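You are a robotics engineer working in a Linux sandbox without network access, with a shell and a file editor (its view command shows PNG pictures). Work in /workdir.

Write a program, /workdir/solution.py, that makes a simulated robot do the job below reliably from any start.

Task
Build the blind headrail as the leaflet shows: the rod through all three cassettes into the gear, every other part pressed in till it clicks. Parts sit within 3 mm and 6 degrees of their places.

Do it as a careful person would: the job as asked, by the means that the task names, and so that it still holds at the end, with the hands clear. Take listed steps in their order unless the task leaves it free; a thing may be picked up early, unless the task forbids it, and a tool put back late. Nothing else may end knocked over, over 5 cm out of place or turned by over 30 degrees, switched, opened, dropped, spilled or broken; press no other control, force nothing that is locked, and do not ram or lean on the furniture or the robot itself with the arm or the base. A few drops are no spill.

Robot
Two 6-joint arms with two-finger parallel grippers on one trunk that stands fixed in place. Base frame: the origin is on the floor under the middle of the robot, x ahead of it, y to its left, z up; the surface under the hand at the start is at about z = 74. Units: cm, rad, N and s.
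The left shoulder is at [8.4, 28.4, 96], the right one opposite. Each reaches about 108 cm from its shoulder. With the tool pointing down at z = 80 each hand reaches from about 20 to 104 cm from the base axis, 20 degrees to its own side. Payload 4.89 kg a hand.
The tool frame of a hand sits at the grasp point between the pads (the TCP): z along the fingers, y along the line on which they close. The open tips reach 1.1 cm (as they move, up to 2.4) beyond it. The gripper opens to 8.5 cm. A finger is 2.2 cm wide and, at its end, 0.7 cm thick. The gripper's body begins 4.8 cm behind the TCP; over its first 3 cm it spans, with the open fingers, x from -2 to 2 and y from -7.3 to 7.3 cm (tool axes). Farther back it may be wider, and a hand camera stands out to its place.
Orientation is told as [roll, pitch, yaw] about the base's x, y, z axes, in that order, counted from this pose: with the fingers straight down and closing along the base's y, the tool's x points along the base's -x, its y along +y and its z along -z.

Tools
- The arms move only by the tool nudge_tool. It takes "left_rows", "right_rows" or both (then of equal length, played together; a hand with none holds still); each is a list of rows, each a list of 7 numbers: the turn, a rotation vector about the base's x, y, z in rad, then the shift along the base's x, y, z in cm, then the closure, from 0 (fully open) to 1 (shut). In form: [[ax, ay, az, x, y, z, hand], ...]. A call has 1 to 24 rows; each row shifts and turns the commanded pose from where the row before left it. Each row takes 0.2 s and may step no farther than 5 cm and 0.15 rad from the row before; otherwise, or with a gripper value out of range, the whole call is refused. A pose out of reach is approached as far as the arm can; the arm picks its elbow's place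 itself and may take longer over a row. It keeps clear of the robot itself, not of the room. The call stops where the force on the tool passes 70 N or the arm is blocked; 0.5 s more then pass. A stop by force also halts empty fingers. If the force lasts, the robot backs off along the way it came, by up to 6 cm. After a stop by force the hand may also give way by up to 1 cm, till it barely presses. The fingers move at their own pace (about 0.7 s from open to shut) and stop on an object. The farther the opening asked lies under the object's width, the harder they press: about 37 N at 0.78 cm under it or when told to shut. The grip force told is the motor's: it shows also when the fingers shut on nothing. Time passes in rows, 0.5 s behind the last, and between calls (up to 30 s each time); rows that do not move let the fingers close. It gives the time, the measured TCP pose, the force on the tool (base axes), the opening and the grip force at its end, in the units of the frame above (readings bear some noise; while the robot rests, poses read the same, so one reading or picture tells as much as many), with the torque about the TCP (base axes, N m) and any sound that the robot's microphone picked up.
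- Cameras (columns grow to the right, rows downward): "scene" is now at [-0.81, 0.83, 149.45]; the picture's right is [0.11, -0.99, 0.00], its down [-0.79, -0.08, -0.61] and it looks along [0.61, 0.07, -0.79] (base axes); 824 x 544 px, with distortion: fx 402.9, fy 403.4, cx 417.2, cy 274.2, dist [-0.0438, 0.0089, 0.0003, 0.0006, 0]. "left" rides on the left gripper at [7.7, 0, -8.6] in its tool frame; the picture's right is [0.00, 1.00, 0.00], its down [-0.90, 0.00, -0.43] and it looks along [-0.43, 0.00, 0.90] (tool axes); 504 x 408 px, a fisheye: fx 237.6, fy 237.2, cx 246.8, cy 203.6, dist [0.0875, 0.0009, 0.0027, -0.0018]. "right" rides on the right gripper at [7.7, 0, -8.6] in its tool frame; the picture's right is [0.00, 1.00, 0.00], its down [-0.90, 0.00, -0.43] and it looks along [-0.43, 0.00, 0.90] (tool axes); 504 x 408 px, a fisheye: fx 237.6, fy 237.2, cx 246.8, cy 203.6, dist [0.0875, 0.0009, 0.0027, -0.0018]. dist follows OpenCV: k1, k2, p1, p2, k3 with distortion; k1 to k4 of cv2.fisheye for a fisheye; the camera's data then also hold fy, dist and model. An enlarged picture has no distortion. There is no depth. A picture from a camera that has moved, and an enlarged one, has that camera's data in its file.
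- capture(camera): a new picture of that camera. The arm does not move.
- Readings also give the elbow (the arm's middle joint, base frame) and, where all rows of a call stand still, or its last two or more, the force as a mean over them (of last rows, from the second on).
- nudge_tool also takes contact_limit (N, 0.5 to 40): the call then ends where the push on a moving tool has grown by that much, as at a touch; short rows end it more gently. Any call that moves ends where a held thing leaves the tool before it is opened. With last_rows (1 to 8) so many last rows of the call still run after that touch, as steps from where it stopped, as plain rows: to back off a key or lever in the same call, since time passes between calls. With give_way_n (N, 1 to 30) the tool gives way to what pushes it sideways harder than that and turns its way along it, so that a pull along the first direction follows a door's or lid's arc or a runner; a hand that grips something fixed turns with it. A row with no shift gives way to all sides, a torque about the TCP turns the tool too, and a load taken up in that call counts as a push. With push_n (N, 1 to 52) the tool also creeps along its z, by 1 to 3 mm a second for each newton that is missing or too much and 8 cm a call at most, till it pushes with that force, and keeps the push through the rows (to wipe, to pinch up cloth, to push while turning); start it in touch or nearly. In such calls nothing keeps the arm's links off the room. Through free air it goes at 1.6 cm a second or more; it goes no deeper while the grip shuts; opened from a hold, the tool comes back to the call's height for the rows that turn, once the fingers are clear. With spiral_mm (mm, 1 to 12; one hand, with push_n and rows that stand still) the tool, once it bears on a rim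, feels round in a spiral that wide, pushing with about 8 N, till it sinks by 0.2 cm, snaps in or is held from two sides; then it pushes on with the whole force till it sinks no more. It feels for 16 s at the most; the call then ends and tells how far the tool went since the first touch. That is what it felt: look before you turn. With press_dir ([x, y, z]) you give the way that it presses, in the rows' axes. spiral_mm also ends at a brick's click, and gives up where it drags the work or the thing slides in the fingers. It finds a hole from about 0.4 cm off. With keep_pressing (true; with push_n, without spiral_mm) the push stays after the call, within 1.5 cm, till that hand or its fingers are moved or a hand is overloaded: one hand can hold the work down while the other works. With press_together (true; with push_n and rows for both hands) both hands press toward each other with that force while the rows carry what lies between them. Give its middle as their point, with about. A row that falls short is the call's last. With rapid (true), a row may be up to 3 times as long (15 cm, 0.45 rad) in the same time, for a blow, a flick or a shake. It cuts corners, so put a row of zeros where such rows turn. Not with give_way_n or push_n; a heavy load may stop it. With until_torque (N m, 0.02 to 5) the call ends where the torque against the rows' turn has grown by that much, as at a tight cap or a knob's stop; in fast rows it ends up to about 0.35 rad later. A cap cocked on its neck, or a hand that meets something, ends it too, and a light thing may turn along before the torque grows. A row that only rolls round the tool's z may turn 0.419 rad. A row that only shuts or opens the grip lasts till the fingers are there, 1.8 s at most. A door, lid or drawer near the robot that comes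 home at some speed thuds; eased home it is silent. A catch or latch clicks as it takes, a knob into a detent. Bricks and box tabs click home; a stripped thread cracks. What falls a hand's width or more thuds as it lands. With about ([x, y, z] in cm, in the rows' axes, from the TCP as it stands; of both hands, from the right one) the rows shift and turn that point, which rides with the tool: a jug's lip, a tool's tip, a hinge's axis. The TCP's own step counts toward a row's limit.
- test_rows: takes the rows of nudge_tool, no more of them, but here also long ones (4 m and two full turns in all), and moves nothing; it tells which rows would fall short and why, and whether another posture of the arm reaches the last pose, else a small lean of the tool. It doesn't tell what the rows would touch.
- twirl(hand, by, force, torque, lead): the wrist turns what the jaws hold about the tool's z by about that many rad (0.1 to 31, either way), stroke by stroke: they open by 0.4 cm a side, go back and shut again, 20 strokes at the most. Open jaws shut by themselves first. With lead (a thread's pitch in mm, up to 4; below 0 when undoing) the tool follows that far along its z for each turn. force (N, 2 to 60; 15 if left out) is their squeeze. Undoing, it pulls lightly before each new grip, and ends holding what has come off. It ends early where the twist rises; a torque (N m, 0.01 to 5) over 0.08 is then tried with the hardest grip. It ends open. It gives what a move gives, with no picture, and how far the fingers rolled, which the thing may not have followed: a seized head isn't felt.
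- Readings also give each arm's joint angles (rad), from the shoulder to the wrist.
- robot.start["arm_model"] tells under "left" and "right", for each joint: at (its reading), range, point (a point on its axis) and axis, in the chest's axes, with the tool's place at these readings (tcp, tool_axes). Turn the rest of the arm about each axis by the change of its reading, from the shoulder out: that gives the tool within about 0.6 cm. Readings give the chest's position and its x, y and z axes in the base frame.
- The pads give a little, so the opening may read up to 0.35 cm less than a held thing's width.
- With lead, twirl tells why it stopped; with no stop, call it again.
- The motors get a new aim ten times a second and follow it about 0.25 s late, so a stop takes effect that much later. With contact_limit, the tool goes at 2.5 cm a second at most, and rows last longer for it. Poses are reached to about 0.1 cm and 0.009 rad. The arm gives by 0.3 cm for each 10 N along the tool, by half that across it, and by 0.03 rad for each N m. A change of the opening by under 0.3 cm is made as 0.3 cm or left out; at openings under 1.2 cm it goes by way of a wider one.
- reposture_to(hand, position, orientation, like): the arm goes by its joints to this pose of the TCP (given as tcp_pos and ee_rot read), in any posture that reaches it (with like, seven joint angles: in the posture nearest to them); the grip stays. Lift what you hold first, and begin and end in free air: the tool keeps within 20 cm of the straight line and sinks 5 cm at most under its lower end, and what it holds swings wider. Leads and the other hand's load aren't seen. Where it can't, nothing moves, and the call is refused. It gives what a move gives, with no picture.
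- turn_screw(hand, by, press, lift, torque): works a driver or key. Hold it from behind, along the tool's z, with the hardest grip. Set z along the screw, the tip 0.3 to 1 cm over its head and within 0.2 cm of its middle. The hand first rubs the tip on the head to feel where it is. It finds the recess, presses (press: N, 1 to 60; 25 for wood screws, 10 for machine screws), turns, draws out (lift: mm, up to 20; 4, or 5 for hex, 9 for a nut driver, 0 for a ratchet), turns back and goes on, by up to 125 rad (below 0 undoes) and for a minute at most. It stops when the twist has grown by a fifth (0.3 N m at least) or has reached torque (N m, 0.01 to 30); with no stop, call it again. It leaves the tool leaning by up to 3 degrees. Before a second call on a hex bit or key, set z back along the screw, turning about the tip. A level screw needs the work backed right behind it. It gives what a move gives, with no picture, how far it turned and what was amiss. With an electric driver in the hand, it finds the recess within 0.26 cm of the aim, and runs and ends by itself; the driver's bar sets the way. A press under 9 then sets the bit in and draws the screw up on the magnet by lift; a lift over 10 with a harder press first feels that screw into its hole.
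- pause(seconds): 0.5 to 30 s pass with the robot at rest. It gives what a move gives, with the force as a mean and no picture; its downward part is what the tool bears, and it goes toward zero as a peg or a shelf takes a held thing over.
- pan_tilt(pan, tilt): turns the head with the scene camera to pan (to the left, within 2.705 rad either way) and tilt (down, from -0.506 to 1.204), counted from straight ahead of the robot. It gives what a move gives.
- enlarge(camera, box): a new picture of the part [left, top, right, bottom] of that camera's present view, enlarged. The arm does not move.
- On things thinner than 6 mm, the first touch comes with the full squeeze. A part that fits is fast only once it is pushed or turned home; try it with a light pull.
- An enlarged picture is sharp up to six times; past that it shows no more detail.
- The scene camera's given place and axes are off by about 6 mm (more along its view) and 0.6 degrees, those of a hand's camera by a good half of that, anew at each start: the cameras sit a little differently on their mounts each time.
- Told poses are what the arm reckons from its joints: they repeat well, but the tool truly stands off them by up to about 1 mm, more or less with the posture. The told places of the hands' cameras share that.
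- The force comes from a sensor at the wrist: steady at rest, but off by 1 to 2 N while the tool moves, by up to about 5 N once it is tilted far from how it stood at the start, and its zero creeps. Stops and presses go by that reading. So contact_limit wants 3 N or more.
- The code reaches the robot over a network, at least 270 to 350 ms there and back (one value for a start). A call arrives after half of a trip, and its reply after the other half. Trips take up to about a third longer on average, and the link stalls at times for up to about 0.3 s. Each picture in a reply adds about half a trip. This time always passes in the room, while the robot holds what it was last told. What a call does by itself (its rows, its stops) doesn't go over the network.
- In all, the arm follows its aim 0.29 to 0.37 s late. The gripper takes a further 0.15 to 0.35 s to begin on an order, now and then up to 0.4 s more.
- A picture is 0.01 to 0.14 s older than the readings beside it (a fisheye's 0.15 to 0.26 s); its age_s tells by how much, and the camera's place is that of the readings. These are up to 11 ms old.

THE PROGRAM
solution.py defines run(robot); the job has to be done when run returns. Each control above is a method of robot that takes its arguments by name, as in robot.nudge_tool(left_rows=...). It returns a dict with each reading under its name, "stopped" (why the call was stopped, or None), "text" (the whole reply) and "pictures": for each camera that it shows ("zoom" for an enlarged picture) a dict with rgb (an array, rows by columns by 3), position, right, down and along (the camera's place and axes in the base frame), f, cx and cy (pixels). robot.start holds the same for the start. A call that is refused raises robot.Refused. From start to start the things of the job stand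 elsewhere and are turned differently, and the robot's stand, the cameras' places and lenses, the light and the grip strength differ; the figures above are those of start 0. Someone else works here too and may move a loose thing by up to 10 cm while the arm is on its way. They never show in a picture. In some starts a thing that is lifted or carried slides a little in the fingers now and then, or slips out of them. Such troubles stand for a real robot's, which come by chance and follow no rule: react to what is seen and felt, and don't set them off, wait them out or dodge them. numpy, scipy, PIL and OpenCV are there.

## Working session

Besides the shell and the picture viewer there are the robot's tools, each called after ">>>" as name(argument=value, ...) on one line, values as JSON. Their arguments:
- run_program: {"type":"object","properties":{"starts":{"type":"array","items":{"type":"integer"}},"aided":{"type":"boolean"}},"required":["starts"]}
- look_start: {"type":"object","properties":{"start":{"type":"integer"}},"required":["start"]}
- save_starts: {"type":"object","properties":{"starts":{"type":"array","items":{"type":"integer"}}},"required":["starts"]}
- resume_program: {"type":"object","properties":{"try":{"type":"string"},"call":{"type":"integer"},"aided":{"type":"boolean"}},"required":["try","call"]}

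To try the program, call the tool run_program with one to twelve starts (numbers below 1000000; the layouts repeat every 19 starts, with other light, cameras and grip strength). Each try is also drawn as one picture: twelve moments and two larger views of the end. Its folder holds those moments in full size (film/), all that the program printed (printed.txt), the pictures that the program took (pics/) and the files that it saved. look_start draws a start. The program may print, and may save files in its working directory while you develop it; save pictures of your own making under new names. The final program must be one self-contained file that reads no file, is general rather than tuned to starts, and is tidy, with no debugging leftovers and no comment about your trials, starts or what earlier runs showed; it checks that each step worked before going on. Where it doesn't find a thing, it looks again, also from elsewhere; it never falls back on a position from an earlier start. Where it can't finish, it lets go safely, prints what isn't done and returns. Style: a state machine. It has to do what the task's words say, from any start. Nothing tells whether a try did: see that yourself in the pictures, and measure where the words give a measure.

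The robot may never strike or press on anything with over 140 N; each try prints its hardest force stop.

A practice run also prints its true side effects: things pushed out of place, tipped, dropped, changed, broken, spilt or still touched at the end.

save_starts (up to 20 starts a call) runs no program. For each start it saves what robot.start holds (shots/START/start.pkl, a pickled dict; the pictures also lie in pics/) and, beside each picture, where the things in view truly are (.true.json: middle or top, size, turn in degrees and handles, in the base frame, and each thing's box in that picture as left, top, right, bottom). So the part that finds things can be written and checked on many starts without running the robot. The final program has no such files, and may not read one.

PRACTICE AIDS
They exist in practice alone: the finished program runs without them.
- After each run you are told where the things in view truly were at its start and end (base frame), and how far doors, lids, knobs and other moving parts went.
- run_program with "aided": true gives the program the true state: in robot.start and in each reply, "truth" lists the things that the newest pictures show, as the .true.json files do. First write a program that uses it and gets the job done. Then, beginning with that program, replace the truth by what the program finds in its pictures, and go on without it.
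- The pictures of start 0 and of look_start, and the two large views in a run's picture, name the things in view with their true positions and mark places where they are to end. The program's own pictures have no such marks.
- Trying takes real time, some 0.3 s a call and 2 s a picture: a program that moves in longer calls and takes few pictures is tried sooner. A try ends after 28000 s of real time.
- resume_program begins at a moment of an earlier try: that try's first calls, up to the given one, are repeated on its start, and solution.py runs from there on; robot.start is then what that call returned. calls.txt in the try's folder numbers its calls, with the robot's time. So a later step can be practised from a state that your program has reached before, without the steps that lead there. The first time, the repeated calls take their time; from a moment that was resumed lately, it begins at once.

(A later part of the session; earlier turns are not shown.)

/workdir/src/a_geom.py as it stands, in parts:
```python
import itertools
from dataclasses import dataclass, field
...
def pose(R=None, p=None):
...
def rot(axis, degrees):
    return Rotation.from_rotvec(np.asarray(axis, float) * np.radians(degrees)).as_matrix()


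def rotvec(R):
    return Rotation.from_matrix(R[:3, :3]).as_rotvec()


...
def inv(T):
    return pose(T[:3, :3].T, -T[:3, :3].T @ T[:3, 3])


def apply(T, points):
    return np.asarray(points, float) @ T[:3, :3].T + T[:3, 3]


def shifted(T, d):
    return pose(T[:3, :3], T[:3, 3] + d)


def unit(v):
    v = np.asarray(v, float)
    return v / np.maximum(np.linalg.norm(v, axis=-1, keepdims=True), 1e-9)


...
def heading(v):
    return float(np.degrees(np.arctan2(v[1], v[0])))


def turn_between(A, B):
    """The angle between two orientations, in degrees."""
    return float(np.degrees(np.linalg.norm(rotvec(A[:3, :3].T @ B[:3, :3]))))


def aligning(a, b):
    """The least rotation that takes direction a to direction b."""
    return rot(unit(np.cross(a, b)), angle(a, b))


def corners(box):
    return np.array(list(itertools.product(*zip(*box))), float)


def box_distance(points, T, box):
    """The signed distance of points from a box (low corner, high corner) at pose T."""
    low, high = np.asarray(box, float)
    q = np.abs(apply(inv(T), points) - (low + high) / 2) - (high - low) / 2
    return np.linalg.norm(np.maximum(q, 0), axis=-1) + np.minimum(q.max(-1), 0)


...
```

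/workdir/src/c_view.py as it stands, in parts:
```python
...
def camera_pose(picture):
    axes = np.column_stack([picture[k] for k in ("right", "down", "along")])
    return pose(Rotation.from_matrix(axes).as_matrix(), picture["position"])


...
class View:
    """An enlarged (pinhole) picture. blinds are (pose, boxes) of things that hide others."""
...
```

>>> run_program(starts=[0,2,3,4,5,6,7,8,9], aided=true)

```text
start 0: the program ran to its end; ended at 11 s after 11 calls; force stops 0; side effects: none; picture: runs/009_start0/film.png
truly, at the start (base frame, cm): drive rod middle [45.8, 5.0, 76.3], turned -90.0 degrees; winder gear middle [40.3, 6.1, 76.5], turned 43.0 degrees; cord cassette middle [63.6, 4.3, 76.3], turned 26.0 degrees; cord cassette middle [52.6, -17.0, 76.3], turned -93.0 degrees; cord cassette middle [74.8, -15.3, 75.4], turned 16.0 degrees; end plug middle [61.2, -42.1, 75.5], turned -90.0 degrees; mounting clip middle [51.4, 45.6, 75.2], turned -18.0 degrees; mounting clip middle [75.7, 29.3, 74.8], turned -79.0 degrees; headrail work board middle [55.3, 2.0, 75.0], turned -90.0 degrees; headrail channel middle [56.3, 8.0, 76.6], turned -90.0 degrees
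truly, at the end (base frame, cm): drive rod middle [45.8, 5.0, 76.3], turned -90.0 degrees; winder gear middle [40.3, 6.1, 76.5], turned 43.0 degrees; cord cassette middle [63.6, 4.3, 76.3], turned 26.0 degrees; cord cassette middle [52.6, -17.0, 76.3], turned -93.0 degrees; cord cassette middle [74.8, -15.3, 75.4], turned 16.0 degrees; end plug middle [61.2, -42.1, 75.5], turned -90.0 degrees; mounting clip middle [51.4, 45.6, 75.2], turned -18.0 degrees; mounting clip middle [75.7, 29.3, 74.8], turned -79.0 degrees

start 2: the program ran to its end; ended at 10 s after 11 calls; force stops 0; side effects: none; picture: runs/009_start2/film.png
truly, at the start (base frame, cm): drive rod middle [50.8, 10.0, 76.3], turned -90.0 degrees; winder gear middle [51.8, 32.4, 76.5], turned 76.0 degrees; cord cassette middle [48.6, -15.6, 76.3], turned 87.0 degrees; cord cassette middle [77.3, 2.6, 76.1], turned -44.0 degrees; cord cassette middle [57.4, -24.1, 76.3], turned 91.0 degrees; end plug middle [45.0, -23.4, 75.8], turned -163.0 degrees; mounting clip middle [71.9, 15.2, 75.7], turned 174.0 degrees; mounting clip middle [52.9, 41.5, 75.7], turned -25.0 degrees; headrail channel middle [61.3, 13.0, 76.6], turned -90.0 degrees; headrail work board middle [60.3, 7.0, 75.0], turned -90.0 degrees
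truly, at the end (base frame, cm): drive rod middle [50.8, 10.0, 76.3], turned -90.0 degrees; winder gear middle [51.8, 32.4, 76.5], turned 76.0 degrees; cord cassette middle [48.6, -15.6, 76.3], turned 87.0 degrees; cord cassette middle [77.3, 2.6, 76.1], turned -44.0 degrees; cord cassette middle [57.4, -24.1, 76.3], turned 91.0 degrees; end plug middle [45.0, -23.4, 75.8], turned -163.0 degrees; mounting clip middle [71.9, 15.2, 75.7], turned 174.0 degrees; mounting clip middle [52.9, 41.5, 75.7], turned -25.0 degrees

start 3: the program ran to its end; ended at 11 s after 11 calls; force stops 0; side effects: none; picture: runs/009_start3/film.png
truly, at the start (base frame, cm): drive rod middle [50.8, 15.0, 76.3], turned -90.0 degrees; winder gear middle [70.1, 27.4, 76.5], turned -104.0 degrees; cord cassette middle [45.4, 8.3, 76.3], turned 68.0 degrees; cord cassette middle [66.2, 5.8, 76.3], turned -98.0 degrees; cord cassette middle [58.1, -16.4, 76.3], turned -79.0 degrees; end plug middle [74.2, -0.6, 75.8], turned 112.0 degrees; mounting clip middle [70.1, 12.4, 75.7], turned 47.0 degrees; mounting clip middle [53.6, 49.6, 75.7], turned -133.0 degrees; headrail channel middle [61.3, 18.0, 76.6], turned -90.0 degrees; headrail work board middle [60.3, 12.0, 75.0], turned -90.0 degrees
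truly, at the end (base frame, cm): drive rod middle [50.8, 15.0, 76.3], turned -90.0 degrees; winder gear middle [70.1, 27.4, 76.5], turned -104.0 degrees; cord cassette middle [45.4, 8.3, 76.3], turned 68.0 degrees; cord cassette middle [66.2, 5.8, 76.3], turned -98.0 degrees; cord cassette middle [58.1, -16.4, 76.3], turned -79.0 degrees; end plug middle [74.2, -0.6, 75.8], turned 112.0 degrees; mounting clip middle [70.1, 12.4, 75.7], turned 47.0 degrees; mounting clip middle [53.6, 49.6, 75.7], turned -133.0 degrees; headrail channel middle [61.3, 18.0, 76.6], turned -90.0 degrees

start 4: the program ran to its end; ended at 11 s after 11 calls; force stops 0; side effects: none; picture: runs/009_start4/film.png
truly, at the start (base frame, cm): drive rod middle [45.8, 10.0, 76.3], turned -90.0 degrees; winder gear middle [55.4, 39.9, 76.5], turned 94.0 degrees; cord cassette middle [70.8, 10.2, 76.3], turned 158.0 degrees; cord cassette middle [57.2, -11.1, 76.3], turned 43.0 degrees; cord cassette middle [68.7, 1.8, 76.3], turned -158.0 degrees; end plug middle [45.0, -17.1, 75.8], turned 62.0 degrees; mounting clip middle [43.9, 43.9, 75.7], turned 13.0 degrees; mounting clip middle [78.9, 38.4, 74.8], turned 83.0 degrees; headrail work board middle [55.3, 7.0, 75.0], turned -90.0 degrees; headrail channel middle [56.3, 13.0, 76.6], turned -90.0 degrees; headrail leaflet middle [93.1, 3.7, 87.3], turned -77.0 degrees
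truly, at the end (base frame, cm): drive rod middle [45.8, 10.0, 76.3], turned -90.0 degrees; winder gear middle [55.4, 39.9, 76.5], turned 94.0 degrees; cord cassette middle [70.8, 10.2, 76.3], turned 158.0 degrees; cord cassette middle [57.2, -11.1, 76.3], turned 43.0 degrees; cord cassette middle [68.7, 1.8, 76.3], turned -158.0 degrees; end plug middle [45.0, -17.1, 75.8], turned 62.0 degrees; mounting clip middle [43.9, 43.9, 75.7], turned 13.0 degrees; mounting clip middle [78.9, 38.4, 74.8], turned 83.0 degrees

start 5: the program ran to its end; ended at 11 s after 11 calls; force stops 0; side effects: none; picture: runs/009_start5/film.png
truly, at the start (base frame, cm): drive rod middle [50.8, -5.0, 76.3], turned -90.0 degrees; winder gear middle [78.7, 6.9, 76.0], turned -163.0 degrees; cord cassette middle [69.0, -13.0, 76.3], turned 108.0 degrees; cord cassette middle [64.5, -29.2, 76.3], turned 44.0 degrees; cord cassette middle [77.8, -43.2, 76.0], turned 113.0 degrees; end plug middle [42.0, -24.4, 75.4], turned -180.0 degrees; mounting clip middle [69.3, 10.2, 75.7], turned 163.0 degrees; mounting clip middle [45.6, -2.9, 75.7], turned -63.0 degrees; headrail channel middle [61.3, -2.0, 76.6], turned -90.0 degrees; headrail work board middle [60.3, -8.0, 75.0], turned -90.0 degrees
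truly, at the end (base frame, cm): drive rod middle [50.8, -5.0, 76.3], turned -90.0 degrees; winder gear middle [78.7, 6.9, 76.0], turned -163.0 degrees; cord cassette middle [69.0, -13.0, 76.3], turned 108.0 degrees; cord cassette middle [64.5, -29.2, 76.3], turned 44.0 degrees; cord cassette middle [77.8, -43.2, 76.0], turned 113.0 degrees; end plug middle [42.0, -24.4, 75.4], turned -180.0 degrees; mounting clip middle [69.3, 10.2, 75.7], turned 163.0 degrees; mounting clip middle [45.6, -2.9, 75.7], turned -63.0 degrees

start 6: the program ran to its end; ended at 9 s after 11 calls; force stops 0; side effects: none; picture: runs/009_start6/film.png
truly, at the start (base frame, cm): drive rod middle [50.8, -5.0, 76.3], turned -90.0 degrees; winder gear middle [67.6, 21.8, 76.5], turned 52.0 degrees; cord cassette middle [75.5, 3.4, 76.3], turned 14.0 degrees; cord cassette middle [67.9, -31.2, 76.3], turned -12.0 degrees; cord cassette middle [78.8, -33.2, 75.9], turned -24.0 degrees; end plug middle [58.7, -34.8, 75.8], turned -140.0 degrees; mounting clip middle [82.5, 10.1, 74.8], turned -65.0 degrees; mounting clip middle [42.9, 5.6, 75.2], turned -85.0 degrees; headrail channel middle [61.3, -2.0, 76.6], turned -90.0 degrees; headrail work board middle [60.3, -8.0, 75.0], turned -90.0 degrees
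truly, at the end (base frame, cm): drive rod middle [50.8, -5.0, 76.3], turned -90.0 degrees; winder gear middle [67.6, 21.8, 76.5], turned 52.0 degrees; cord cassette middle [75.5, 3.4, 76.3], turned 14.0 degrees; cord cassette middle [67.9, -31.2, 76.3], turned -12.0 degrees; cord cassette middle [78.8, -33.2, 75.9], turned -24.0 degrees; end plug middle [58.7, -34.8, 75.8], turned -140.0 degrees; mounting clip middle [82.5, 10.1, 74.8], turned -65.0 degrees; mounting clip middle [42.9, 5.6, 75.2], turned -85.0 degrees

start 7: the program ran to its end; ended at 11 s after 11 calls; force stops 0; side effects: none; picture: runs/009_start7/film.png
truly, at the start (base frame, cm): drive rod middle [50.8, 0.0, 76.3], turned -90.0 degrees; winder gear middle [77.2, 5.9, 76.3], turned -152.0 degrees; cord cassette middle [42.8, -10.3, 76.0], turned -124.0 degrees; cord cassette middle [72.6, -13.6, 76.3], turned -171.0 degrees; cord cassette middle [57.5, -31.6, 76.3], turned 21.0 degrees; end plug middle [41.0, -1.7, 74.9], turned 133.0 degrees; mounting clip middle [71.8, 35.7, 75.7], turned 59.0 degrees; mounting clip middle [56.8, 25.1, 75.7], turned -53.0 degrees; headrail work board middle [60.3, -3.0, 75.0], turned -90.0 degrees; headrail channel middle [61.3, 3.0, 76.6], turned -90.0 degrees; headrail leaflet middle [98.8, -2.7, 87.3], turned -103.0 degrees
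truly, at the end (base frame, cm): drive rod middle [50.8, 0.0, 76.3], turned -90.0 degrees; winder gear middle [77.2, 5.9, 76.3], turned -152.0 degrees; cord cassette middle [42.8, -10.3, 76.0], turned -124.0 degrees; cord cassette middle [72.6, -13.6, 76.3], turned -171.0 degrees; cord cassette middle [57.5, -31.6, 76.3], turned 21.0 degrees; end plug middle [41.0, -1.7, 74.9], turned 133.0 degrees; mounting clip middle [71.8, 35.7, 75.7], turned 59.0 degrees; mounting clip middle [56.8, 25.1, 75.7], turned -53.0 degrees

start 8: the program ran to its end; ended at 11 s after 11 calls; force stops 0; side effects: none; picture: runs/009_start8/film.png
truly, at the start (base frame, cm): drive rod middle [45.8, 10.0, 76.3], turned -90.0 degrees; winder gear middle [41.6, 41.3, 76.5], turned -75.0 degrees; cord cassette middle [74.2, -30.3, 75.9], turned -46.0 degrees; cord cassette middle [63.7, -0.5, 76.3], turned -27.0 degrees; cord cassette middle [75.7, -10.2, 75.4], turned 147.0 degrees; end plug middle [60.6, -12.9, 75.8], turned 133.0 degrees; mounting clip middle [51.6, 49.0, 75.7], turned 68.0 degrees; mounting clip middle [47.6, 30.3, 75.7], turned 98.0 degrees; headrail channel middle [56.3, 13.0, 76.6], turned -90.0 degrees; headrail work board middle [55.3, 7.0, 75.0], turned -90.0 degrees
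truly, at the end (base frame, cm): drive rod middle [45.8, 10.0, 76.3], turned -90.0 degrees; winder gear middle [41.6, 41.3, 76.5], turned -75.0 degrees; cord cassette middle [74.2, -30.3, 75.9], turned -46.0 degrees; cord cassette middle [63.7, -0.5, 76.3], turned -27.0 degrees; cord cassette middle [75.7, -10.2, 75.4], turned 147.0 degrees; end plug middle [60.6, -12.9, 75.8], turned 133.0 degrees; mounting clip middle [51.6, 49.0, 75.7], turned 68.0 degrees; mounting clip middle [47.6, 30.3, 75.7], turned 98.0 degrees

start 9: the program ran to its end; ended at 10 s after 11 calls; force stops 0; side effects: none; picture: runs/009_start9/film.png
truly, at the start (base frame, cm): drive rod middle [45.8, 0.0, 76.3], turned -90.0 degrees; winder gear middle [63.3, 9.3, 76.5], turned 152.0 degrees; cord cassette middle [63.1, -48.5, 75.8], turned 173.0 degrees; cord cassette middle [69.9, -14.5, 76.3], turned -25.0 degrees; cord cassette middle [45.6, -21.1, 76.3], turned -140.0 degrees; end plug middle [40.7, -0.9, 75.8], turned -169.0 degrees; mounting clip middle [48.7, 39.1, 75.2], turned 14.0 degrees; mounting clip middle [51.7, 32.7, 75.7], turned 8.0 degrees; headrail channel middle [56.3, 3.0, 76.6], turned -90.0 degrees; headrail work board middle [55.3, -3.0, 75.0], turned -90.0 degrees; headrail leaflet middle [90.0, -6.7, 87.3], turned -103.0 degrees
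truly, at the end (base frame, cm): drive rod middle [45.8, 0.0, 76.3], turned -90.0 degrees; winder gear middle [63.3, 9.3, 76.5], turned 152.0 degrees; cord cassette middle [63.1, -48.5, 75.8], turned 173.0 degrees; cord cassette middle [69.9, -14.5, 76.3], turned -25.0 degrees; cord cassette middle [45.6, -21.1, 76.3], turned -140.0 degrees; end plug middle [40.7, -0.9, 75.8], turned -169.0 degrees; mounting clip middle [48.7, 39.1, 75.2], turned 14.0 degrees; mounting clip middle [51.7, 32.7, 75.7], turned 8.0 degrees
```

>>> run_program(starts=[1,10,11,12,13,14,15,16,18], aided=true)

```text
start 1: the program ran to its end; ended at 10 s after 11 calls; force stops 0; side effects: none; picture: runs/010_start1/film.png
truly, at the start (base frame, cm): drive rod middle [45.8, 5.0, 76.3], turned -90.0 degrees; winder gear middle [50.3, 41.7, 76.5], turned 94.0 degrees; cord cassette middle [43.3, -33.8, 76.3], turned -97.0 degrees; cord cassette middle [56.8, -27.4, 76.3], turned 68.0 degrees; cord cassette middle [67.8, -4.0, 76.3], turned 11.0 degrees; end plug middle [83.7, -27.4, 74.9], turned 13.0 degrees; mounting clip middle [69.9, 5.6, 75.2], turned -87.0 degrees; mounting clip middle [42.6, 23.3, 75.7], turned 14.0 degrees; headrail channel middle [56.3, 8.0, 76.6], turned -90.0 degrees; headrail work board middle [55.3, 2.0, 75.0], turned -90.0 degrees
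truly, at the end (base frame, cm): drive rod middle [45.8, 5.0, 76.3], turned -90.0 degrees; winder gear middle [50.3, 41.7, 76.5], turned 94.0 degrees; cord cassette middle [43.3, -33.8, 76.3], turned -97.0 degrees; cord cassette middle [56.8, -27.4, 76.3], turned 68.0 degrees; cord cassette middle [67.8, -4.0, 76.3], turned 11.0 degrees; end plug middle [83.7, -27.4, 74.9], turned 13.0 degrees; mounting clip middle [69.9, 5.6, 75.2], turned -87.0 degrees; mounting clip middle [42.6, 23.3, 75.7], turned 14.0 degrees

start 10: the program ran to its end; ended at 11 s after 11 calls; force stops 0; side effects: none; picture: runs/010_start10/film.png
truly, at the start (base frame, cm): drive rod middle [50.8, 0.0, 76.3], turned -90.0 degrees; winder gear middle [51.2, 23.8, 76.5], turned -49.0 degrees; cord cassette middle [70.9, -5.8, 76.3], turned -145.0 degrees; cord cassette middle [79.5, -41.2, 75.9], turned 152.0 degrees; cord cassette middle [53.5, -24.2, 76.3], turned 27.0 degrees; end plug middle [64.0, -27.0, 75.8], turned 24.0 degrees; mounting clip middle [55.9, 11.3, 75.7], turned 134.0 degrees; mounting clip middle [43.1, 17.0, 75.2], turned -41.0 degrees; headrail channel middle [61.3, 3.0, 76.6], turned -90.0 degrees; headrail work board middle [60.3, -3.0, 75.0], turned -90.0 degrees; headrail leaflet middle [94.5, 1.1, 87.3], turned -76.0 degrees
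truly, at the end (base frame, cm): drive rod middle [50.8, 0.0, 76.3], turned -90.0 degrees; winder gear middle [51.2, 23.8, 76.5], turned -49.0 degrees; cord cassette middle [70.9, -5.8, 76.3], turned -145.0 degrees; cord cassette middle [79.5, -41.2, 75.9], turned 152.0 degrees; cord cassette middle [53.5, -24.2, 76.3], turned 27.0 degrees; end plug middle [64.0, -27.0, 75.8], turned 24.0 degrees; mounting clip middle [55.9, 11.3, 75.7], turned 134.0 degrees; mounting clip middle [43.1, 17.0, 75.2], turned -41.0 degrees

start 11: the program ran to its end; ended at 10 s after 11 calls; force stops 0; side effects: none; picture: runs/010_start11/film.png
truly, at the start (base frame, cm): drive rod middle [40.8, 10.0, 76.3], turned -90.0 degrees; winder gear middle [45.2, 50.8, 76.4], turned 36.0 degrees; cord cassette middle [48.4, -18.0, 76.3], turned -141.0 degrees; cord cassette middle [56.3, -38.7, 75.9], turned 18.0 degrees; cord cassette middle [61.4, -14.9, 76.3], turned -29.0 degrees; end plug middle [33.6, 10.9, 75.6], turned -180.0 degrees; mounting clip middle [60.2, 34.5, 75.7], turned 31.0 degrees; mounting clip middle [66.0, -1.9, 75.2], turned -61.0 degrees; headrail channel middle [51.3, 13.0, 76.6], turned -90.0 degrees; headrail work board middle [50.3, 7.0, 75.0], turned -90.0 degrees; headrail leaflet middle [84.9, 0.2, 87.3], turned -77.0 degrees
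truly, at the end (base frame, cm): drive rod middle [40.8, 10.0, 76.3], turned -90.0 degrees; winder gear middle [45.2, 50.8, 76.4], turned 36.0 degrees; cord cassette middle [48.4, -18.0, 76.3], turned -141.0 degrees; cord cassette middle [56.3, -38.7, 75.9], turned 18.0 degrees; cord cassette middle [61.4, -14.9, 76.3], turned -29.0 degrees; end plug middle [33.6, 10.9, 75.6], turned -180.0 degrees; mounting clip middle [60.2, 34.5, 75.7], turned 31.0 degrees; mounting clip middle [66.0, -1.9, 75.2], turned -61.0 degrees; headrail channel middle [51.3, 13.0, 76.6], turned -90.0 degrees

start 12: the program ran to its end; ended at 10 s after 11 calls; force stops 0; side effects: none; picture: runs/010_start12/film.png
truly, at the start (base frame, cm): drive rod middle [55.8, 10.0, 76.3], turned -90.0 degrees; winder gear middle [48.1, 32.0, 76.1], turned 169.0 degrees; cord cassette middle [84.3, -6.5, 75.9], turned 154.0 degrees; cord cassette middle [80.8, -27.5, 76.3], turned -50.0 degrees; cord cassette middle [75.8, -38.1, 75.9], turned -143.0 degrees; end plug middle [47.9, -29.5, 75.4], turned -180.0 degrees; mounting clip middle [82.8, 41.2, 75.2], turned -110.0 degrees; mounting clip middle [92.3, 46.0, 74.8], turned 89.0 degrees; headrail work board middle [65.3, 7.0, 75.0], turned -90.0 degrees; headrail channel middle [66.3, 13.0, 76.6], turned -90.0 degrees
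truly, at the end (base frame, cm): drive rod middle [55.8, 10.0, 76.3], turned -90.0 degrees; winder gear middle [48.1, 32.0, 76.1], turned 169.0 degrees; cord cassette middle [84.3, -6.5, 75.9], turned 154.0 degrees; cord cassette middle [80.8, -27.5, 76.3], turned -50.0 degrees; cord cassette middle [75.8, -38.1, 75.9], turned -143.0 degrees; end plug middle [47.9, -29.5, 75.4], turned -180.0 degrees; mounting clip middle [82.8, 41.2, 75.2], turned -110.0 degrees; mounting clip middle [92.3, 46.0, 74.8], turned 89.0 degrees

start 13: the program ran to its end; ended at 10 s after 11 calls; force stops 0; side effects: none; picture: runs/010_start13/film.png
truly, at the start (base frame, cm): drive rod middle [35.8, 0.0, 76.3], turned -90.0 degrees; winder gear middle [53.0, 8.7, 76.5], turned -88.0 degrees; cord cassette middle [46.3, -23.0, 76.3], turned -4.0 degrees; cord cassette middle [40.8, -42.5, 76.3], turned 101.0 degrees; cord cassette middle [32.1, -38.1, 76.3], turned 38.0 degrees; end plug middle [42.5, -17.3, 75.8], turned -86.0 degrees; mounting clip middle [52.6, -2.2, 75.7], turned 59.0 degrees; mounting clip middle [62.0, 19.3, 75.2], turned -11.0 degrees; headrail channel middle [46.3, 3.0, 76.6], turned -90.0 degrees; headrail work board middle [45.3, -3.0, 75.0], turned -90.0 degrees; headrail leaflet middle [83.5, -0.7, 87.3], turned -97.0 degrees
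truly, at the end (base frame, cm): drive rod middle [35.8, 0.0, 76.3], turned -90.0 degrees; winder gear middle [53.0, 8.7, 76.5], turned -88.0 degrees; cord cassette middle [46.3, -23.0, 76.3], turned -4.0 degrees; cord cassette middle [40.8, -42.5, 76.3], turned 101.0 degrees; cord cassette middle [32.1, -38.1, 76.3], turned 38.0 degrees; end plug middle [42.5, -17.3, 75.8], turned -86.0 degrees; mounting clip middle [52.6, -2.2, 75.7], turned 59.0 degrees; mounting clip middle [62.0, 19.3, 75.2], turned -11.0 degrees

start 14: the program ran to its end; ended at 10 s after 11 calls; force stops 0; side effects: none; picture: runs/010_start14/film.png
truly, at the start (base frame, cm): drive rod middle [50.8, 0.0, 76.3], turned -90.0 degrees; winder gear middle [67.5, 9.3, 76.5], turned 130.0 degrees; cord cassette middle [58.5, -18.3, 76.3], turned -9.0 degrees; cord cassette middle [56.6, -24.3, 76.3], turned -92.0 degrees; cord cassette middle [74.3, -40.1, 76.3], turned 171.0 degrees; end plug middle [42.3, -24.7, 75.4], turned 180.0 degrees; mounting clip middle [54.9, 18.5, 75.7], turned -173.0 degrees; mounting clip middle [74.2, 16.4, 75.7], turned -137.0 degrees; headrail channel middle [61.3, 3.0, 76.6], turned -90.0 degrees; headrail work board middle [60.3, -3.0, 75.0], turned -90.0 degrees; headrail leaflet middle [95.4, 0.6, 87.3], turned -79.0 degrees
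truly, at the end (base frame, cm): drive rod middle [50.8, 0.0, 76.3], turned -90.0 degrees; winder gear middle [67.5, 9.3, 76.5], turned 130.0 degrees; cord cassette middle [58.5, -18.3, 76.3], turned -9.0 degrees; cord cassette middle [56.6, -24.3, 76.3], turned -92.0 degrees; cord cassette middle [74.3, -40.1, 76.3], turned 171.0 degrees; end plug middle [42.3, -24.7, 75.4], turned 180.0 degrees; mounting clip middle [54.9, 18.5, 75.7], turned -173.0 degrees; mounting clip middle [74.2, 16.4, 75.7], turned -137.0 degrees

start 15: the program ran to its end; ended at 10 s after 11 calls; force stops 0; side effects: none; picture: runs/010_start15/film.png
truly, at the start (base frame, cm): drive rod middle [40.8, 10.0, 76.3], turned -90.0 degrees; winder gear middle [38.1, 33.5, 76.5], turned 19.0 degrees; cord cassette middle [68.9, -4.3, 75.9], turned -54.0 degrees; cord cassette middle [64.8, -17.0, 76.3], turned 145.0 degrees; cord cassette middle [44.0, -21.0, 76.3], turned -1.0 degrees; end plug middle [54.1, -12.2, 75.8], turned -98.0 degrees; mounting clip middle [33.7, 23.3, 75.2], turned 16.0 degrees; mounting clip middle [68.1, 38.7, 75.2], turned 65.0 degrees; headrail channel middle [51.3, 13.0, 76.6], turned -90.0 degrees; headrail work board middle [50.3, 7.0, 75.0], turned -90.0 degrees
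truly, at the end (base frame, cm): drive rod middle [40.8, 10.0, 76.3], turned -90.0 degrees; winder gear middle [38.1, 33.5, 76.5], turned 19.0 degrees; cord cassette middle [68.9, -4.3, 75.9], turned -54.0 degrees; cord cassette middle [64.8, -17.0, 76.3], turned 145.0 degrees; cord cassette middle [44.0, -21.0, 76.3], turned -1.0 degrees; end plug middle [54.1, -12.2, 75.8], turned -98.0 degrees; mounting clip middle [33.7, 23.3, 75.2], turned 16.0 degrees; mounting clip middle [68.1, 38.7, 75.2], turned 65.0 degrees

start 16: the program ran to its end; ended at 11 s after 11 calls; force stops 0; side effects: none; picture: runs/010_start16/film.png
truly, at the start (base frame, cm): drive rod middle [45.8, 0.0, 76.3], turned -90.0 degrees; winder gear middle [56.2, 41.5, 76.1], turned 70.0 degrees; cord cassette middle [68.3, -5.6, 76.3], turned 125.0 degrees; cord cassette middle [73.1, -37.1, 75.9], turned 98.0 degrees; cord cassette middle [55.0, -44.6, 76.3], turned 106.0 degrees; end plug middle [59.9, -23.7, 75.8], turned -42.0 degrees; mounting clip middle [49.2, 36.0, 75.7], turned 36.0 degrees; mounting clip middle [50.1, 13.1, 75.7], turned -47.0 degrees; headrail channel middle [56.3, 3.0, 76.6], turned -90.0 degrees; headrail work board middle [55.3, -3.0, 75.0], turned -90.0 degrees
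truly, at the end (base frame, cm): drive rod middle [45.8, 0.0, 76.3], turned -90.0 degrees; winder gear middle [56.2, 41.5, 76.1], turned 70.0 degrees; cord cassette middle [68.3, -5.6, 76.3], turned 125.0 degrees; cord cassette middle [73.1, -37.1, 75.9], turned 98.0 degrees; cord cassette middle [55.0, -44.6, 76.3], turned 106.0 degrees; end plug middle [59.9, -23.7, 75.8], turned -42.0 degrees; mounting clip middle [49.2, 36.0, 75.7], turned 36.0 degrees; mounting clip middle [50.1, 13.1, 75.7], turned -47.0 degrees

start 18: the program ran to its end; ended at 10 s after 11 calls; force stops 0; side effects: none; picture: runs/010_start18/film.png
truly, at the start (base frame, cm): drive rod middle [50.8, 0.0, 76.3], turned -90.0 degrees; winder gear middle [58.4, 37.1, 76.5], turned 58.0 degrees; cord cassette middle [74.5, -15.4, 76.3], turned -31.0 degrees; cord cassette middle [41.8, -23.4, 75.4], turned -83.0 degrees; cord cassette middle [58.4, -28.6, 76.3], turned 69.0 degrees; end plug middle [66.3, -43.7, 75.8], turned -42.0 degrees; mounting clip middle [59.4, 29.5, 75.7], turned 160.0 degrees; mounting clip middle [81.2, 9.7, 74.8], turned 132.0 degrees; headrail work board middle [60.3, -3.0, 75.0], turned -90.0 degrees; headrail channel middle [61.3, 3.0, 76.6], turned -90.0 degrees
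truly, at the end (base frame, cm): drive rod middle [50.8, 0.0, 76.3], turned -90.0 degrees; winder gear middle [58.4, 37.1, 76.5], turned 58.0 degrees; cord cassette middle [74.5, -15.4, 76.3], turned -31.0 degrees; cord cassette middle [41.8, -23.4, 75.4], turned -83.0 degrees; cord cassette middle [58.4, -28.6, 76.3], turned 69.0 degrees; end plug middle [66.3, -43.7, 75.8], turned -42.0 degrees; mounting clip middle [59.4, 29.5, 75.7], turned 160.0 degrees; mounting clip middle [81.2, 9.7, 74.8], turned 132.0 degrees
```

```bash
cd /workdir; ls runs | tr '\n' ' '
```

```text
002_start5 003_start1 004_start1 005_start1 006_start1 007_start1 008_start17 009_start0 009_start2 009_start3 009_start4 009_start5 009_start6 009_start7 009_start8 009_start9 010_start1 010_start10 010_start11 010_start12 010_start13 010_start14 010_start15 010_start16 010_start18 
```

```bash
cd /workdir; cat > src/e_hand.py <<'E'

# ----------------------------------------------------------------------------------------------
# The hand and the arm: what room they take and which poses they reach.
# ----------------------------------------------------------------------------------------------

DOWN = np.diag([-1.0, 1.0, -1.0])
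FULL_OPENING = 8.5
PAD_HALF_WIDTH, PAD_THICKNESS, PAD_LENGTH = 1.1, 0.66, 3.75


def tip_reach(opening):
    """How far the fingertips stand beyond the TCP."""
    return float(np.sqrt(5.715 ** 2 - (opening / 2 - 0.6) ** 2) - 3.28)


def finger_boxes(opening):
    """Pads, their backings and the links, as boxes in the tool frame."""
    tip, y = tip_reach(opening), opening / 2
    one_side = [((-PAD_HALF_WIDTH, y, tip - PAD_LENGTH), (PAD_HALF_WIDTH, y + PAD_THICKNESS, tip)),
                ((-0.8, y + 0.5, tip - 4.2), (0.8, y + 1.3, tip - 0.65)),
                ((-1.8, y, tip - 6.0), (1.8, y + 3.0, tip - 3.9))]
    return one_side + [((a[0], -b[1], a[2]), (b[0], -a[1], b[2])) for a, b in one_side]


def hand_blind(opening):
    """Boxes in the tool frame that cover what the hand hides from its own camera."""
    boxes = finger_boxes(opening) + [((-2.1, -7.5, -9.0), (2.1, 7.5, -4.5))]
    return [(np.subtract(low, 0.12), np.add(high, 0.12)) for low, high in boxes]


def spheres_in(box, spacing, radius):
    axes = [np.linspace(a, b, int(np.ceil((b - a) / spacing)) + 1) for a, b in zip(*box)]
    points = np.array(list(itertools.product(*axes)))
    return np.column_stack([points, np.full(len(points), radius)])


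@functools.lru_cache(maxsize=None)
def hand_spheres(opening):
    """Spheres (x, y, z, r) in the tool frame that cover the hand, with room to spare."""
    parts = [spheres_in(box, (0.7, 0.8, 1.5)[k % 3], (0.0, 0.05, 0.5)[k % 3])
             for k, box in enumerate(finger_boxes(opening))]
    parts += [spheres_in(((-0.6, -5.9, -7.5), (0.6, 5.9, -6.2)), 1.5, 2.0),
              spheres_in(((0, 0, -14.0), (0, 0, -10.5)), 1.5, 4.8),
              spheres_in(((-4.6, -0.8, -11.4), (-4.6, 0.8, -9.1)), 1.2, 1.9),
              spheres_in(((5.0, 0, -11.5), (6.5, 0, -11.5)), 1.5, 1.8),
              np.array([[8.2, 0, -10.0, 2.9]])]
    return np.vstack(parts)


def placed(T, spheres):
    return np.column_stack([apply(T, spheres[:, :3]), spheres[:, 3]])


@dataclass
class Obstacle:
    pose: np.ndarray
    box: tuple
    margin: float = 0.0


def clearance(spheres, obstacles, enough=3.0):
    """The least gap between spheres and obstacles, up to enough."""
    middle = spheres[:, :3].mean(0)
    extent = (np.linalg.norm(spheres[:, :3] - middle, axis=1) + spheres[:, 3]).max()
    gap = enough
    for o in obstacles:
        if box_distance(middle, o.pose, o.box) - extent - o.margin < gap:
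            gaps = box_distance(spheres[:, :3], o.pose, o.box) - spheres[:, 3]
            gap = min(gap, gaps.min() - o.margin)
    return gap


def tool_rotation(yaw, lean=0.0):
    """Fingers down, turned by yaw; lean (degrees) tips the hand toward its camera's side."""
    return rot(Z, yaw) @ rot(Y, -lean) @ DOWN


def between(A, B, long_way=False, shift=2.0, turn=0.1):
    """Poses from A (left out) to B: the lean and the turn about the vertical change evenly."""
    leans, yaws = [], []
    for T in (A, B):
        lean = aligning(-Z, T[:3, 2])
        leans.append(rotvec(lean))
        yaws.append(heading(-(lean.T @ T[:3, 0])))
    spin = (yaws[1] - yaws[0] + 180) % 360 - 180
    if long_way:
        spin -= np.copysign(360, spin)
    amount = np.hypot(np.radians(spin), np.linalg.norm(leans[1] - leans[0]))
    n = int(max(np.linalg.norm(B[:3, 3] - A[:3, 3]) / shift, amount / turn)) + 1
    return [pose(cv2.Rodrigues(leans[0] + t * (leans[1] - leans[0]))[0]
                 @ tool_rotation(yaws[0] + t * spin), A[:3, 3] + t * (B[:3, 3] - A[:3, 3]))
            for t in np.arange(1, n + 1) / n]


class Linkage:
    """Closed-form kinematics of an arm in the posture (elbow up) that it starts in."""

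    def __init__(self, model, chest):
        point, axis = np.array(model["point"]) + chest, np.array(model["axis"])
        tcp, side = np.array(model["tcp"]) + chest, axis[1]
        self.base = np.array([*point[0, :2], point[1, 2]])
        wrist = point[5] + axis[5] * ((point[6] - point[5]) @ axis[5])
        self.offset = (wrist - self.base) @ side
        self.upper, self.fore = (np.linalg.norm(np.cross(point[j] - point[i], side))
                                 for i, j in ((1, 3), (3, 4)))
        self.link = np.linalg.norm(wrist - point[5])
        self.tool = np.linalg.norm(tcp - wrist)
        self.roll_limit = np.degrees(min(np.abs(model["range"][6]))) - 3

    def posture(self, T):
        """The wrist's roll (degrees) and spheres round forearm and wrist; None if out of reach."""
        z = T[:3, 2]
        wrist = T[:3, 3] - self.tool * z
        flat = (wrist - self.base)[:2]
        if np.linalg.norm(flat) < 24:
            return None
        pan = heading(flat) - np.degrees(np.arcsin(self.offset / np.linalg.norm(flat)))
        out, side = rot(Z, pan)[:, :2].T
        link = unit(np.cross(z, side))
        knuckle = wrist - self.link * link
        u, v = (knuckle - self.base) @ out, knuckle[2] - self.base[2]
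        span = np.hypot(u, v)
        roll = np.degrees(np.arctan2(np.cross(-link, T[:3, 0]) @ z, -link @ T[:3, 0]))
        if (not 23 < span < self.upper + self.fore - 1.5 or abs(z @ side) > 0.93
                or abs(roll) > self.roll_limit or link @ out < 0.3):
            return None
        rise = np.arctan2(v, u) + np.arccos((self.upper ** 2 + span ** 2 - self.fore ** 2)
                                            / (2 * self.upper * span))
        elbow = self.base + self.upper * (np.cos(rise) * out + np.sin(rise) * Z)
        forearm_end = knuckle - self.offset * side
        inward = np.sign(self.offset) * side
        bones = [(elbow, forearm_end, 9), (forearm_end - 2 * inward, knuckle, 5),
                 (knuckle - 2 * link, wrist, 4), (wrist - 3 * z, wrist + 7 * z, 4)]
        points = np.vstack([np.linspace(a, b, n) for a, b, n in bones])
        return roll, np.column_stack([points, np.full(len(points), 5.8)])

E
cat > src/f_arm.py <<'E'

class Trouble(Exception):
    """A step didn't go as planned."""


class Arm:
    """One arm with its hand and camera."""

    def __init__(self, robot, name):
        self.robot, self.name = robot, name
        start = robot.start
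        self.linkage = Linkage(start["arm_model"][name], np.array(start["chest position"]))
        self.read(start)
        self.aim = self.pose
        self.asked_opening = self.opening
        self.lens = start["pictures"][name]
        self.mount = inv(self.pose) @ camera_pose(self.lens)
        self.correction = np.eye(4)
        self.load = np.zeros((0, 4))
        self.clicks = 0

    def read(self, reply):
        R = Rotation.from_euler("xyz", reply[self.name + "_ee_rot"]).as_matrix() @ DOWN
        self.pose = pose(R, reply[self.name + "_tcp_pos"])
        self.opening = reply[self.name + "_grip_width"]
        self.force = np.array(reply[self.name + "_wrist_force"])

    def rows(self, poses):
        closure = float(np.clip(1 - self.asked_opening / FULL_OPENING, 0, 1))
        return [[*map(float, rotvec(B @ inv(A))), *map(float, B[:3, 3] - A[:3, 3]), closure]
                for A, B in zip([self.aim] + poses, poses)]

    def follow(self, poses, **options):
        """Goes through the poses, one a row. Returns why it stopped early, or None."""
        for first in range(0, len(poses), 24):
            chunk = poses[first:first + 24]
            reply = self.robot.nudge_tool(**{self.name + "_rows": self.rows(chunk)}, **options)
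            self.read(reply)
            self.clicks += "click" in reply["text"].lower()
            lag = self.pose[:3, 3] - chunk[-1][:3, 3]
            astray = np.linalg.norm(lag) > 1.6 or turn_between(self.pose, chunk[-1]) > 6
            if reply["stopped"] or astray or "push_n" in options or "give_way_n" in options:
                self.aim = self.pose
                if reply["stopped"] or astray:
                    return reply["stopped"] or "fell short"
            else:
                self.aim = chunk[-1]
        return None

    def move(self, goal, step=1.5, **options):
        """Goes straight to a pose, by step cm a row."""
        poses = between(self.aim, goal, shift=step, turn=min(0.1, 0.1 * step))
        return self.follow(poses + [goal], **options)

    def go(self, goal, step=1.5):
        """Like move, through what should be free air."""
        stopped = self.move(goal, step)
        if stopped:
            raise Trouble(f"the {self.name} hand was stopped: {stopped}")

    def settle(self, goal, tolerance=0.05, direction=None, tries=3):
        """Works off what is left of the way to a pose (or of its part along one direction)."""
        for _ in range(tries):
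            miss = goal[:3, 3] - self.pose[:3, 3]
            along = np.linalg.norm(miss) if direction is None else abs(miss @ direction)
            if along < tolerance and np.linalg.norm(miss) < 0.12:
                break
            aim = shifted(self.aim, 0.7 * miss)
            if turn_between(self.pose, goal) > 0.35:
                aim[:3, :3] = goal[:3, :3] @ self.pose[:3, :3].T @ aim[:3, :3]
            self.go(aim)
        self.aim = pose(self.aim[:3, :3], (self.aim[:3, 3] + self.pose[:3, 3]) / 2)

    def set_opening(self, opening):
        self.asked_opening = opening
        self.follow([self.aim] * 3)

    def spheres(self, T, opening=None):
        opening = self.asked_opening if opening is None else opening
        if len(self.load):
            opening = self.opening
        return placed(T, np.vstack([hand_spheres(round(opening, 1)), self.load]))

    def room(self, T, obstacles, opening=None):
        """The gap that arm, hand and load leave at a pose; -inf where the arm can't get."""
        posture = self.linkage.posture(T)
        if posture is None:
            return -np.inf
        return min(clearance(posture[1], obstacles), clearance(self.spheres(T, opening), obstacles))

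    def can_follow(self, poses, obstacles, gap):
        postures = [self.linkage.posture(T) for T in poses]
        if any(p is None for p in postures):
            return False
        if np.abs(np.diff([p[0] for p in postures])).max(initial=0) > 90:
            return False
        return all(self.room(T, obstacles) >= gap for T in poses)

    def accepts(self, poses):
        """Asks the robot whether it would keep clear of itself."""
        picks = np.unique(np.linspace(0, len(poses) - 1, min(len(poses), 24)).round().astype(int))
        try:
            reply = self.robot.test_rows(**{self.name + "_rows": self.rows([poses[i] for i in picks])})
        except self.robot.Refused:
            return False
        return "would fall short" not in reply["text"]

    def route(self, goal, obstacles):
        """A clear way to the goal, as one pose a row, or None."""
        start = self.aim
        gap = min(1.5, self.room(goal, obstacles) - 0.1, self.room(start, obstacles) - 0.1)
        if not np.isfinite(gap):
            return None
        hub = self.linkage.base * (1, 0.35, 1) + (46, 0, 0)
        ways = [[]]
        for height in max(start[2, 3], goal[2, 3]) + np.array([0, 3, 7, 14]):
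            a, b = (shifted(T, (height - T[2, 3]) * Z) for T in (start, goal))
            ways += [[a, b], [a, pose(goal[:3, :3], a[:3, 3]), b], [a, pose(start[:3, :3], b[:3, 3]), b],
                     [a] + [pose(T[:3, :3], [*hub[:2], height]) for T in (start, goal)] + [b]]
        for way, long_way in itertools.product(ways, (False, True)):
            stops = [start] + way + [goal]
            legs = [between(A, B, long_way and turn_between(A, B) > 1, 3.5, 0.125)
                    for A, B in zip(stops, stops[1:]) if not np.allclose(A, B)]
            poses = [T for leg in legs for T in leg + leg[-1:]] or [goal]
            if self.can_follow([start] + poses, obstacles, gap) and self.accepts(poses):
                return poses
        return None

    def travel(self, goal, obstacles):
        """Goes to the goal by a clear way. False if there is none."""
        poses = self.route(goal, obstacles)
        if poses is None:
            return False
        stopped = self.follow(poses)
        if stopped:
            raise Trouble(f"the {self.name} hand was stopped on its way: {stopped}")
        self.aim = pose(self.aim[:3, :3], (self.aim[:3, 3] + self.pose[:3, 3]) / 2)
        return True

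    def look(self, points):
        """An enlarged picture of the part of the view that holds the points."""
        camera = self.pose @ self.mount
        picture = enlarge(self.robot, self.name, self.lens, camera, points)
        view = View(picture, self.correction)
        view.tool = view.told @ inv(self.mount)
        view.blinds.append((view.tool, hand_blind(self.opening)))
        return view


def enlarge(robot, name, lens, camera, points):
    """Enlarges the box that the points take in a camera's plain picture."""
    q = apply(inv(camera), points)
    q[:, 2] = np.maximum(q[:, 2], 1.0)
    matrix = np.array([[lens["f"], 0, lens["cx"]], [0, lens.get("fy", lens["f"]), lens["cy"]], [0, 0, 1]])
    project = cv2.fisheye.projectPoints if lens.get("model") == "fisheye" else cv2.projectPoints
    distortion = np.array(lens.get("dist", np.zeros(4)), float)
    uv = project(q[None], np.zeros(3), np.zeros(3), matrix, distortion)[0].reshape(-1, 2)
    size = np.array(np.shape(lens["rgb"])[1::-1])
    low = np.clip(uv.min(0), 0, size - 40)
    high = np.clip(uv.max(0), low + 40, size)
    return robot.enlarge(camera=name, box=[int(v) for v in (*low, *high)])["pictures"]["zoom"]

E
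sed -i 's/^import itertools/import functools\nimport itertools/' src/a_geom.py
cat > exp/logger.py <<'E'

import pickle as _pk, time as _time
np.set_printoptions(precision=3,suppress=True,linewidth=200)
_L=open('out.txt','w')
def log(*a): _L.write(' '.join(map(str,a))+'\n');_L.flush()
class Logged:
    """dev only: records calls"""
    def __init__(s,r):
        s.r=r;s.start=r.start;s.Refused=r.Refused;s.n=0;s.f=open('calls.pkl','wb');s.truth=r.start.get('truth');_pk.dump(r.start,s.f)
    def __getattr__(s,name):
        def call(**kw):
            try: rep=getattr(s.r,name)(**kw)
            except s.r.Refused as e:
                log('   REFUSED',name,e);_pk.dump((name,kw,str(e)),s.f);raise
            s.n+=1
            if rep.get('truth'): s.truth=rep['truth']
            small=dict(rep);small['pictures']={k:{**p,'rgb':cv2.imencode('.png',np.asarray(p['rgb']))[1] if KEEP else None} for k,p in rep['pictures'].items()}
            _pk.dump((name,kw,small),s.f);s.f.flush()
            extra=[l for l in rep['text'].split('\n') if not l.startswith(('left_','right_','time','chest','head','left joints','right joints'))]
            if name=='nudge_tool':
                h='left' if 'left_rows' in kw else 'right'
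                log(f'   [{s.n}] t={rep.get("time")}',h[0],len(kw[h+'_rows']),{k:v for k,v in kw.items() if 'rows' not in k} or '',rep[h+'_tcp_pos'],rep[h+'_ee_rot'],'F',rep[h+'_wrist_force'],'w',rep[h+'_grip_width'],rep[h+'_grasp_force'],rep['stopped'] or '',extra or '')
            elif name=='test_rows':
                if 'would fall short' in rep['text']: log(f'   [{s.n}] test',rep['text'][:200])
            else: log(f'   [{s.n}]',name,kw,extra if name!='enlarge' else '')
            return rep
        return call
KEEP=False
E
cat > build.sh <<'E'
#!/bin/bash
# build.sh [exp file]: with an argument, a dev build with logger; without, the final file
cd /workdir
if [ -n "$1" ]; then cat src/[a-y]_*.py exp/logger.py $1 > solution.py; else cat src/[a-z]_*.py > solution.py; fi
python3 -m py_compile solution.py
E
chmod +x build.sh
cat > exp/e1.py <<'E'
def run(robot):
    robot=Logged(robot)
    L,Rr=Arm(robot,'left'),Arm(robot,'right')
    obs=[Obstacle(pose(),((20,-70,0),(120,70,74))),Obstacle(pose(None,[55.3,2,74]),((-16,-43,0),(16,43,.9))),Obstacle(pose(None,[56.3,8,74.9]),((-1.7,-18,0),(1.7,18,3.4))),Obstacle(pose(),((83,-25,74),(100,22,101)))]
    Rr.travel(pose(DOWN,[42,-47,104]),obs)
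    def turn(arm,P,width,u,spot,half_up,alpha=35):
        # u: part's up in world; closing axis = part x
        c=P[:3,0];up=unit(Z-c*(c@Z));z=-(np.cos(np.radians(alpha))*up+np.sin(np.radians(alpha))*u)
        x=unit(u-z*(u@z));R=np.column_stack([x,np.cross(z,x),z])
        tip=P[:3,3]+z*0.5+0.3*u
        G=pose(R,tip-z*tip_reach(width))
        arm.set_opening(width+2)
        log('travel',arm.travel(shifted(G,-5*z),obs))
        arm.look(apply(P,corners(((-3,-3,-3),(3,3,3)))))
        arm.move(G,.5,contact_limit=6)
        arm.set_opening(0)
        arm.go(shifted(G,6*Z))
        arm.look(apply(shifted(P,6*Z),corners(((-3,-3,-3),(3,3,3)))))
        hold=inv(G)@P
        for yaw in (90,-90,45,-45,135,-135,0,180):
            D=pose(rot(Z,yaw),[spot[0],spot[1],74.9+half_up]);S=D@inv(hold)
            if arm.room(S,obs,width)>0 and arm.travel(shifted(S,4*Z),obs): break
        log('yaw',yaw)
        arm.go(shifted(S,.5*Z))
        arm.move(shifted(S,-.3*Z),.08,contact_limit=4)
        arm.set_opening(width+1.5)
        arm.go(shifted(arm.aim,-3*S[:3,2]+2*Z))
        arm.look(apply(D,corners(((-3,-3,-3),(3,3,3)))))
        robot.enlarge(camera='scene',box=[200,150,650,380])
        log([t for t in robot.truth if 'gear' in t['name'] or 'cass' in t['name']])
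        return D
    def put(arm,D,S,top,width):
        G=D@pose(DOWN,[0,0,top-1.1+tip_reach(2.8)])
        G2=S@inv(D)@G
        arm.set_opening(width+2)
        if not arm.travel(shifted(G,5*Z),obs):
            G=G@pose(rot(Z,180));G2=G2@pose(rot(Z,180));arm.travel(shifted(G,5*Z),obs)
        arm.move(G,.5,contact_limit=6);arm.settle(G)
        arm.set_opening(0)
        arm.go(shifted(G,6*Z))
        H=shifted(G2,3.2*Z)
        arm.travel(shifted(H,2*Z),obs);arm.go(H);arm.settle(H,.025,X)
        arm.look(apply(shifted(S,2*Z),corners(((-4,-3,-3),(4,3,3)))))
        for k in range(9):
            if arm.move(shifted(G2,(2.8-.4*k)*Z),.1,contact_limit=10):break
        log('G2',G2[:3,3])
        for k in range(6):
            arm.move(shifted(arm.aim,-.2*Z),.1)
            if arm.clicks: break
        arm.clicks=0
        arm.look(apply(S,corners(((-4,-3,-3),(4,3,3)))))
        arm.set_opening(width+1.5)
        arm.go(shifted(arm.aim,5*Z))
        robot.enlarge(camera='scene',box=[290,240,400,310])
        log([t for t in robot.truth if 'gear' in t['name'] or 'cass' in t['name']or 'chan' in t['name']])
    P=pose(Rotation.from_matrix([[-0.067,-0.012,0.998],[0.989,0.132,0.068],[-0.132,0.991,0.003]]).as_matrix(),[50.307,41.622,76.458])
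    D=turn(L,P,3.5,P[:3,2],[62,36],2.3)
    C=pose(rot(Z,-90),[56.25,7.95,74.9])
    put(L,D,C@pose(None,[-17.8,0,2.55]),2.3,3.4)
E
./build.sh exp/e1.py
```

```text
(no output)
```

>>> run_program(starts=[1], aided=true)

```text
start 1: the program ran to its end; ended at 85 s after 47 calls; force stops 0; side effects: none; picture: runs/011_start1/film.png
truly, at the start (base frame, cm): drive rod middle [45.8, 5.0, 76.3], turned -90.0 degrees; winder gear middle [50.3, 41.7, 76.5], turned 94.0 degrees; cord cassette middle [43.3, -33.8, 76.3], turned -97.0 degrees; cord cassette middle [56.8, -27.4, 76.3], turned 68.0 degrees; cord cassette middle [67.8, -4.0, 76.3], turned 11.0 degrees; end plug middle [83.7, -27.4, 74.9], turned 13.0 degrees; mounting clip middle [69.9, 5.6, 75.2], turned -87.0 degrees; mounting clip middle [42.6, 23.3, 75.7], turned 14.0 degrees; headrail channel middle [56.3, 8.0, 76.6], turned -90.0 degrees; headrail work board middle [55.3, 2.0, 75.0], turned -90.0 degrees
truly, at the end (base frame, cm): drive rod middle [45.8, 5.0, 76.3], turned -90.0 degrees; winder gear middle [56.8, 25.6, 80.0], turned -91.0 degrees; cord cassette middle [43.3, -33.8, 76.3], turned -97.0 degrees; cord cassette middle [56.8, -27.4, 76.3], turned 68.0 degrees; cord cassette middle [67.8, -4.0, 76.3], turned 11.0 degrees; end plug middle [83.7, -27.4, 74.9], turned 13.0 degrees; mounting clip middle [69.9, 5.6, 75.2], turned -87.0 degrees; mounting clip middle [42.6, 23.3, 75.7], turned 14.0 degrees; headrail channel middle [56.3, 8.0, 76.6], turned -90.0 degrees; headrail work board middle [55.3, 2.0, 75.0], turned -90.0 degrees
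```

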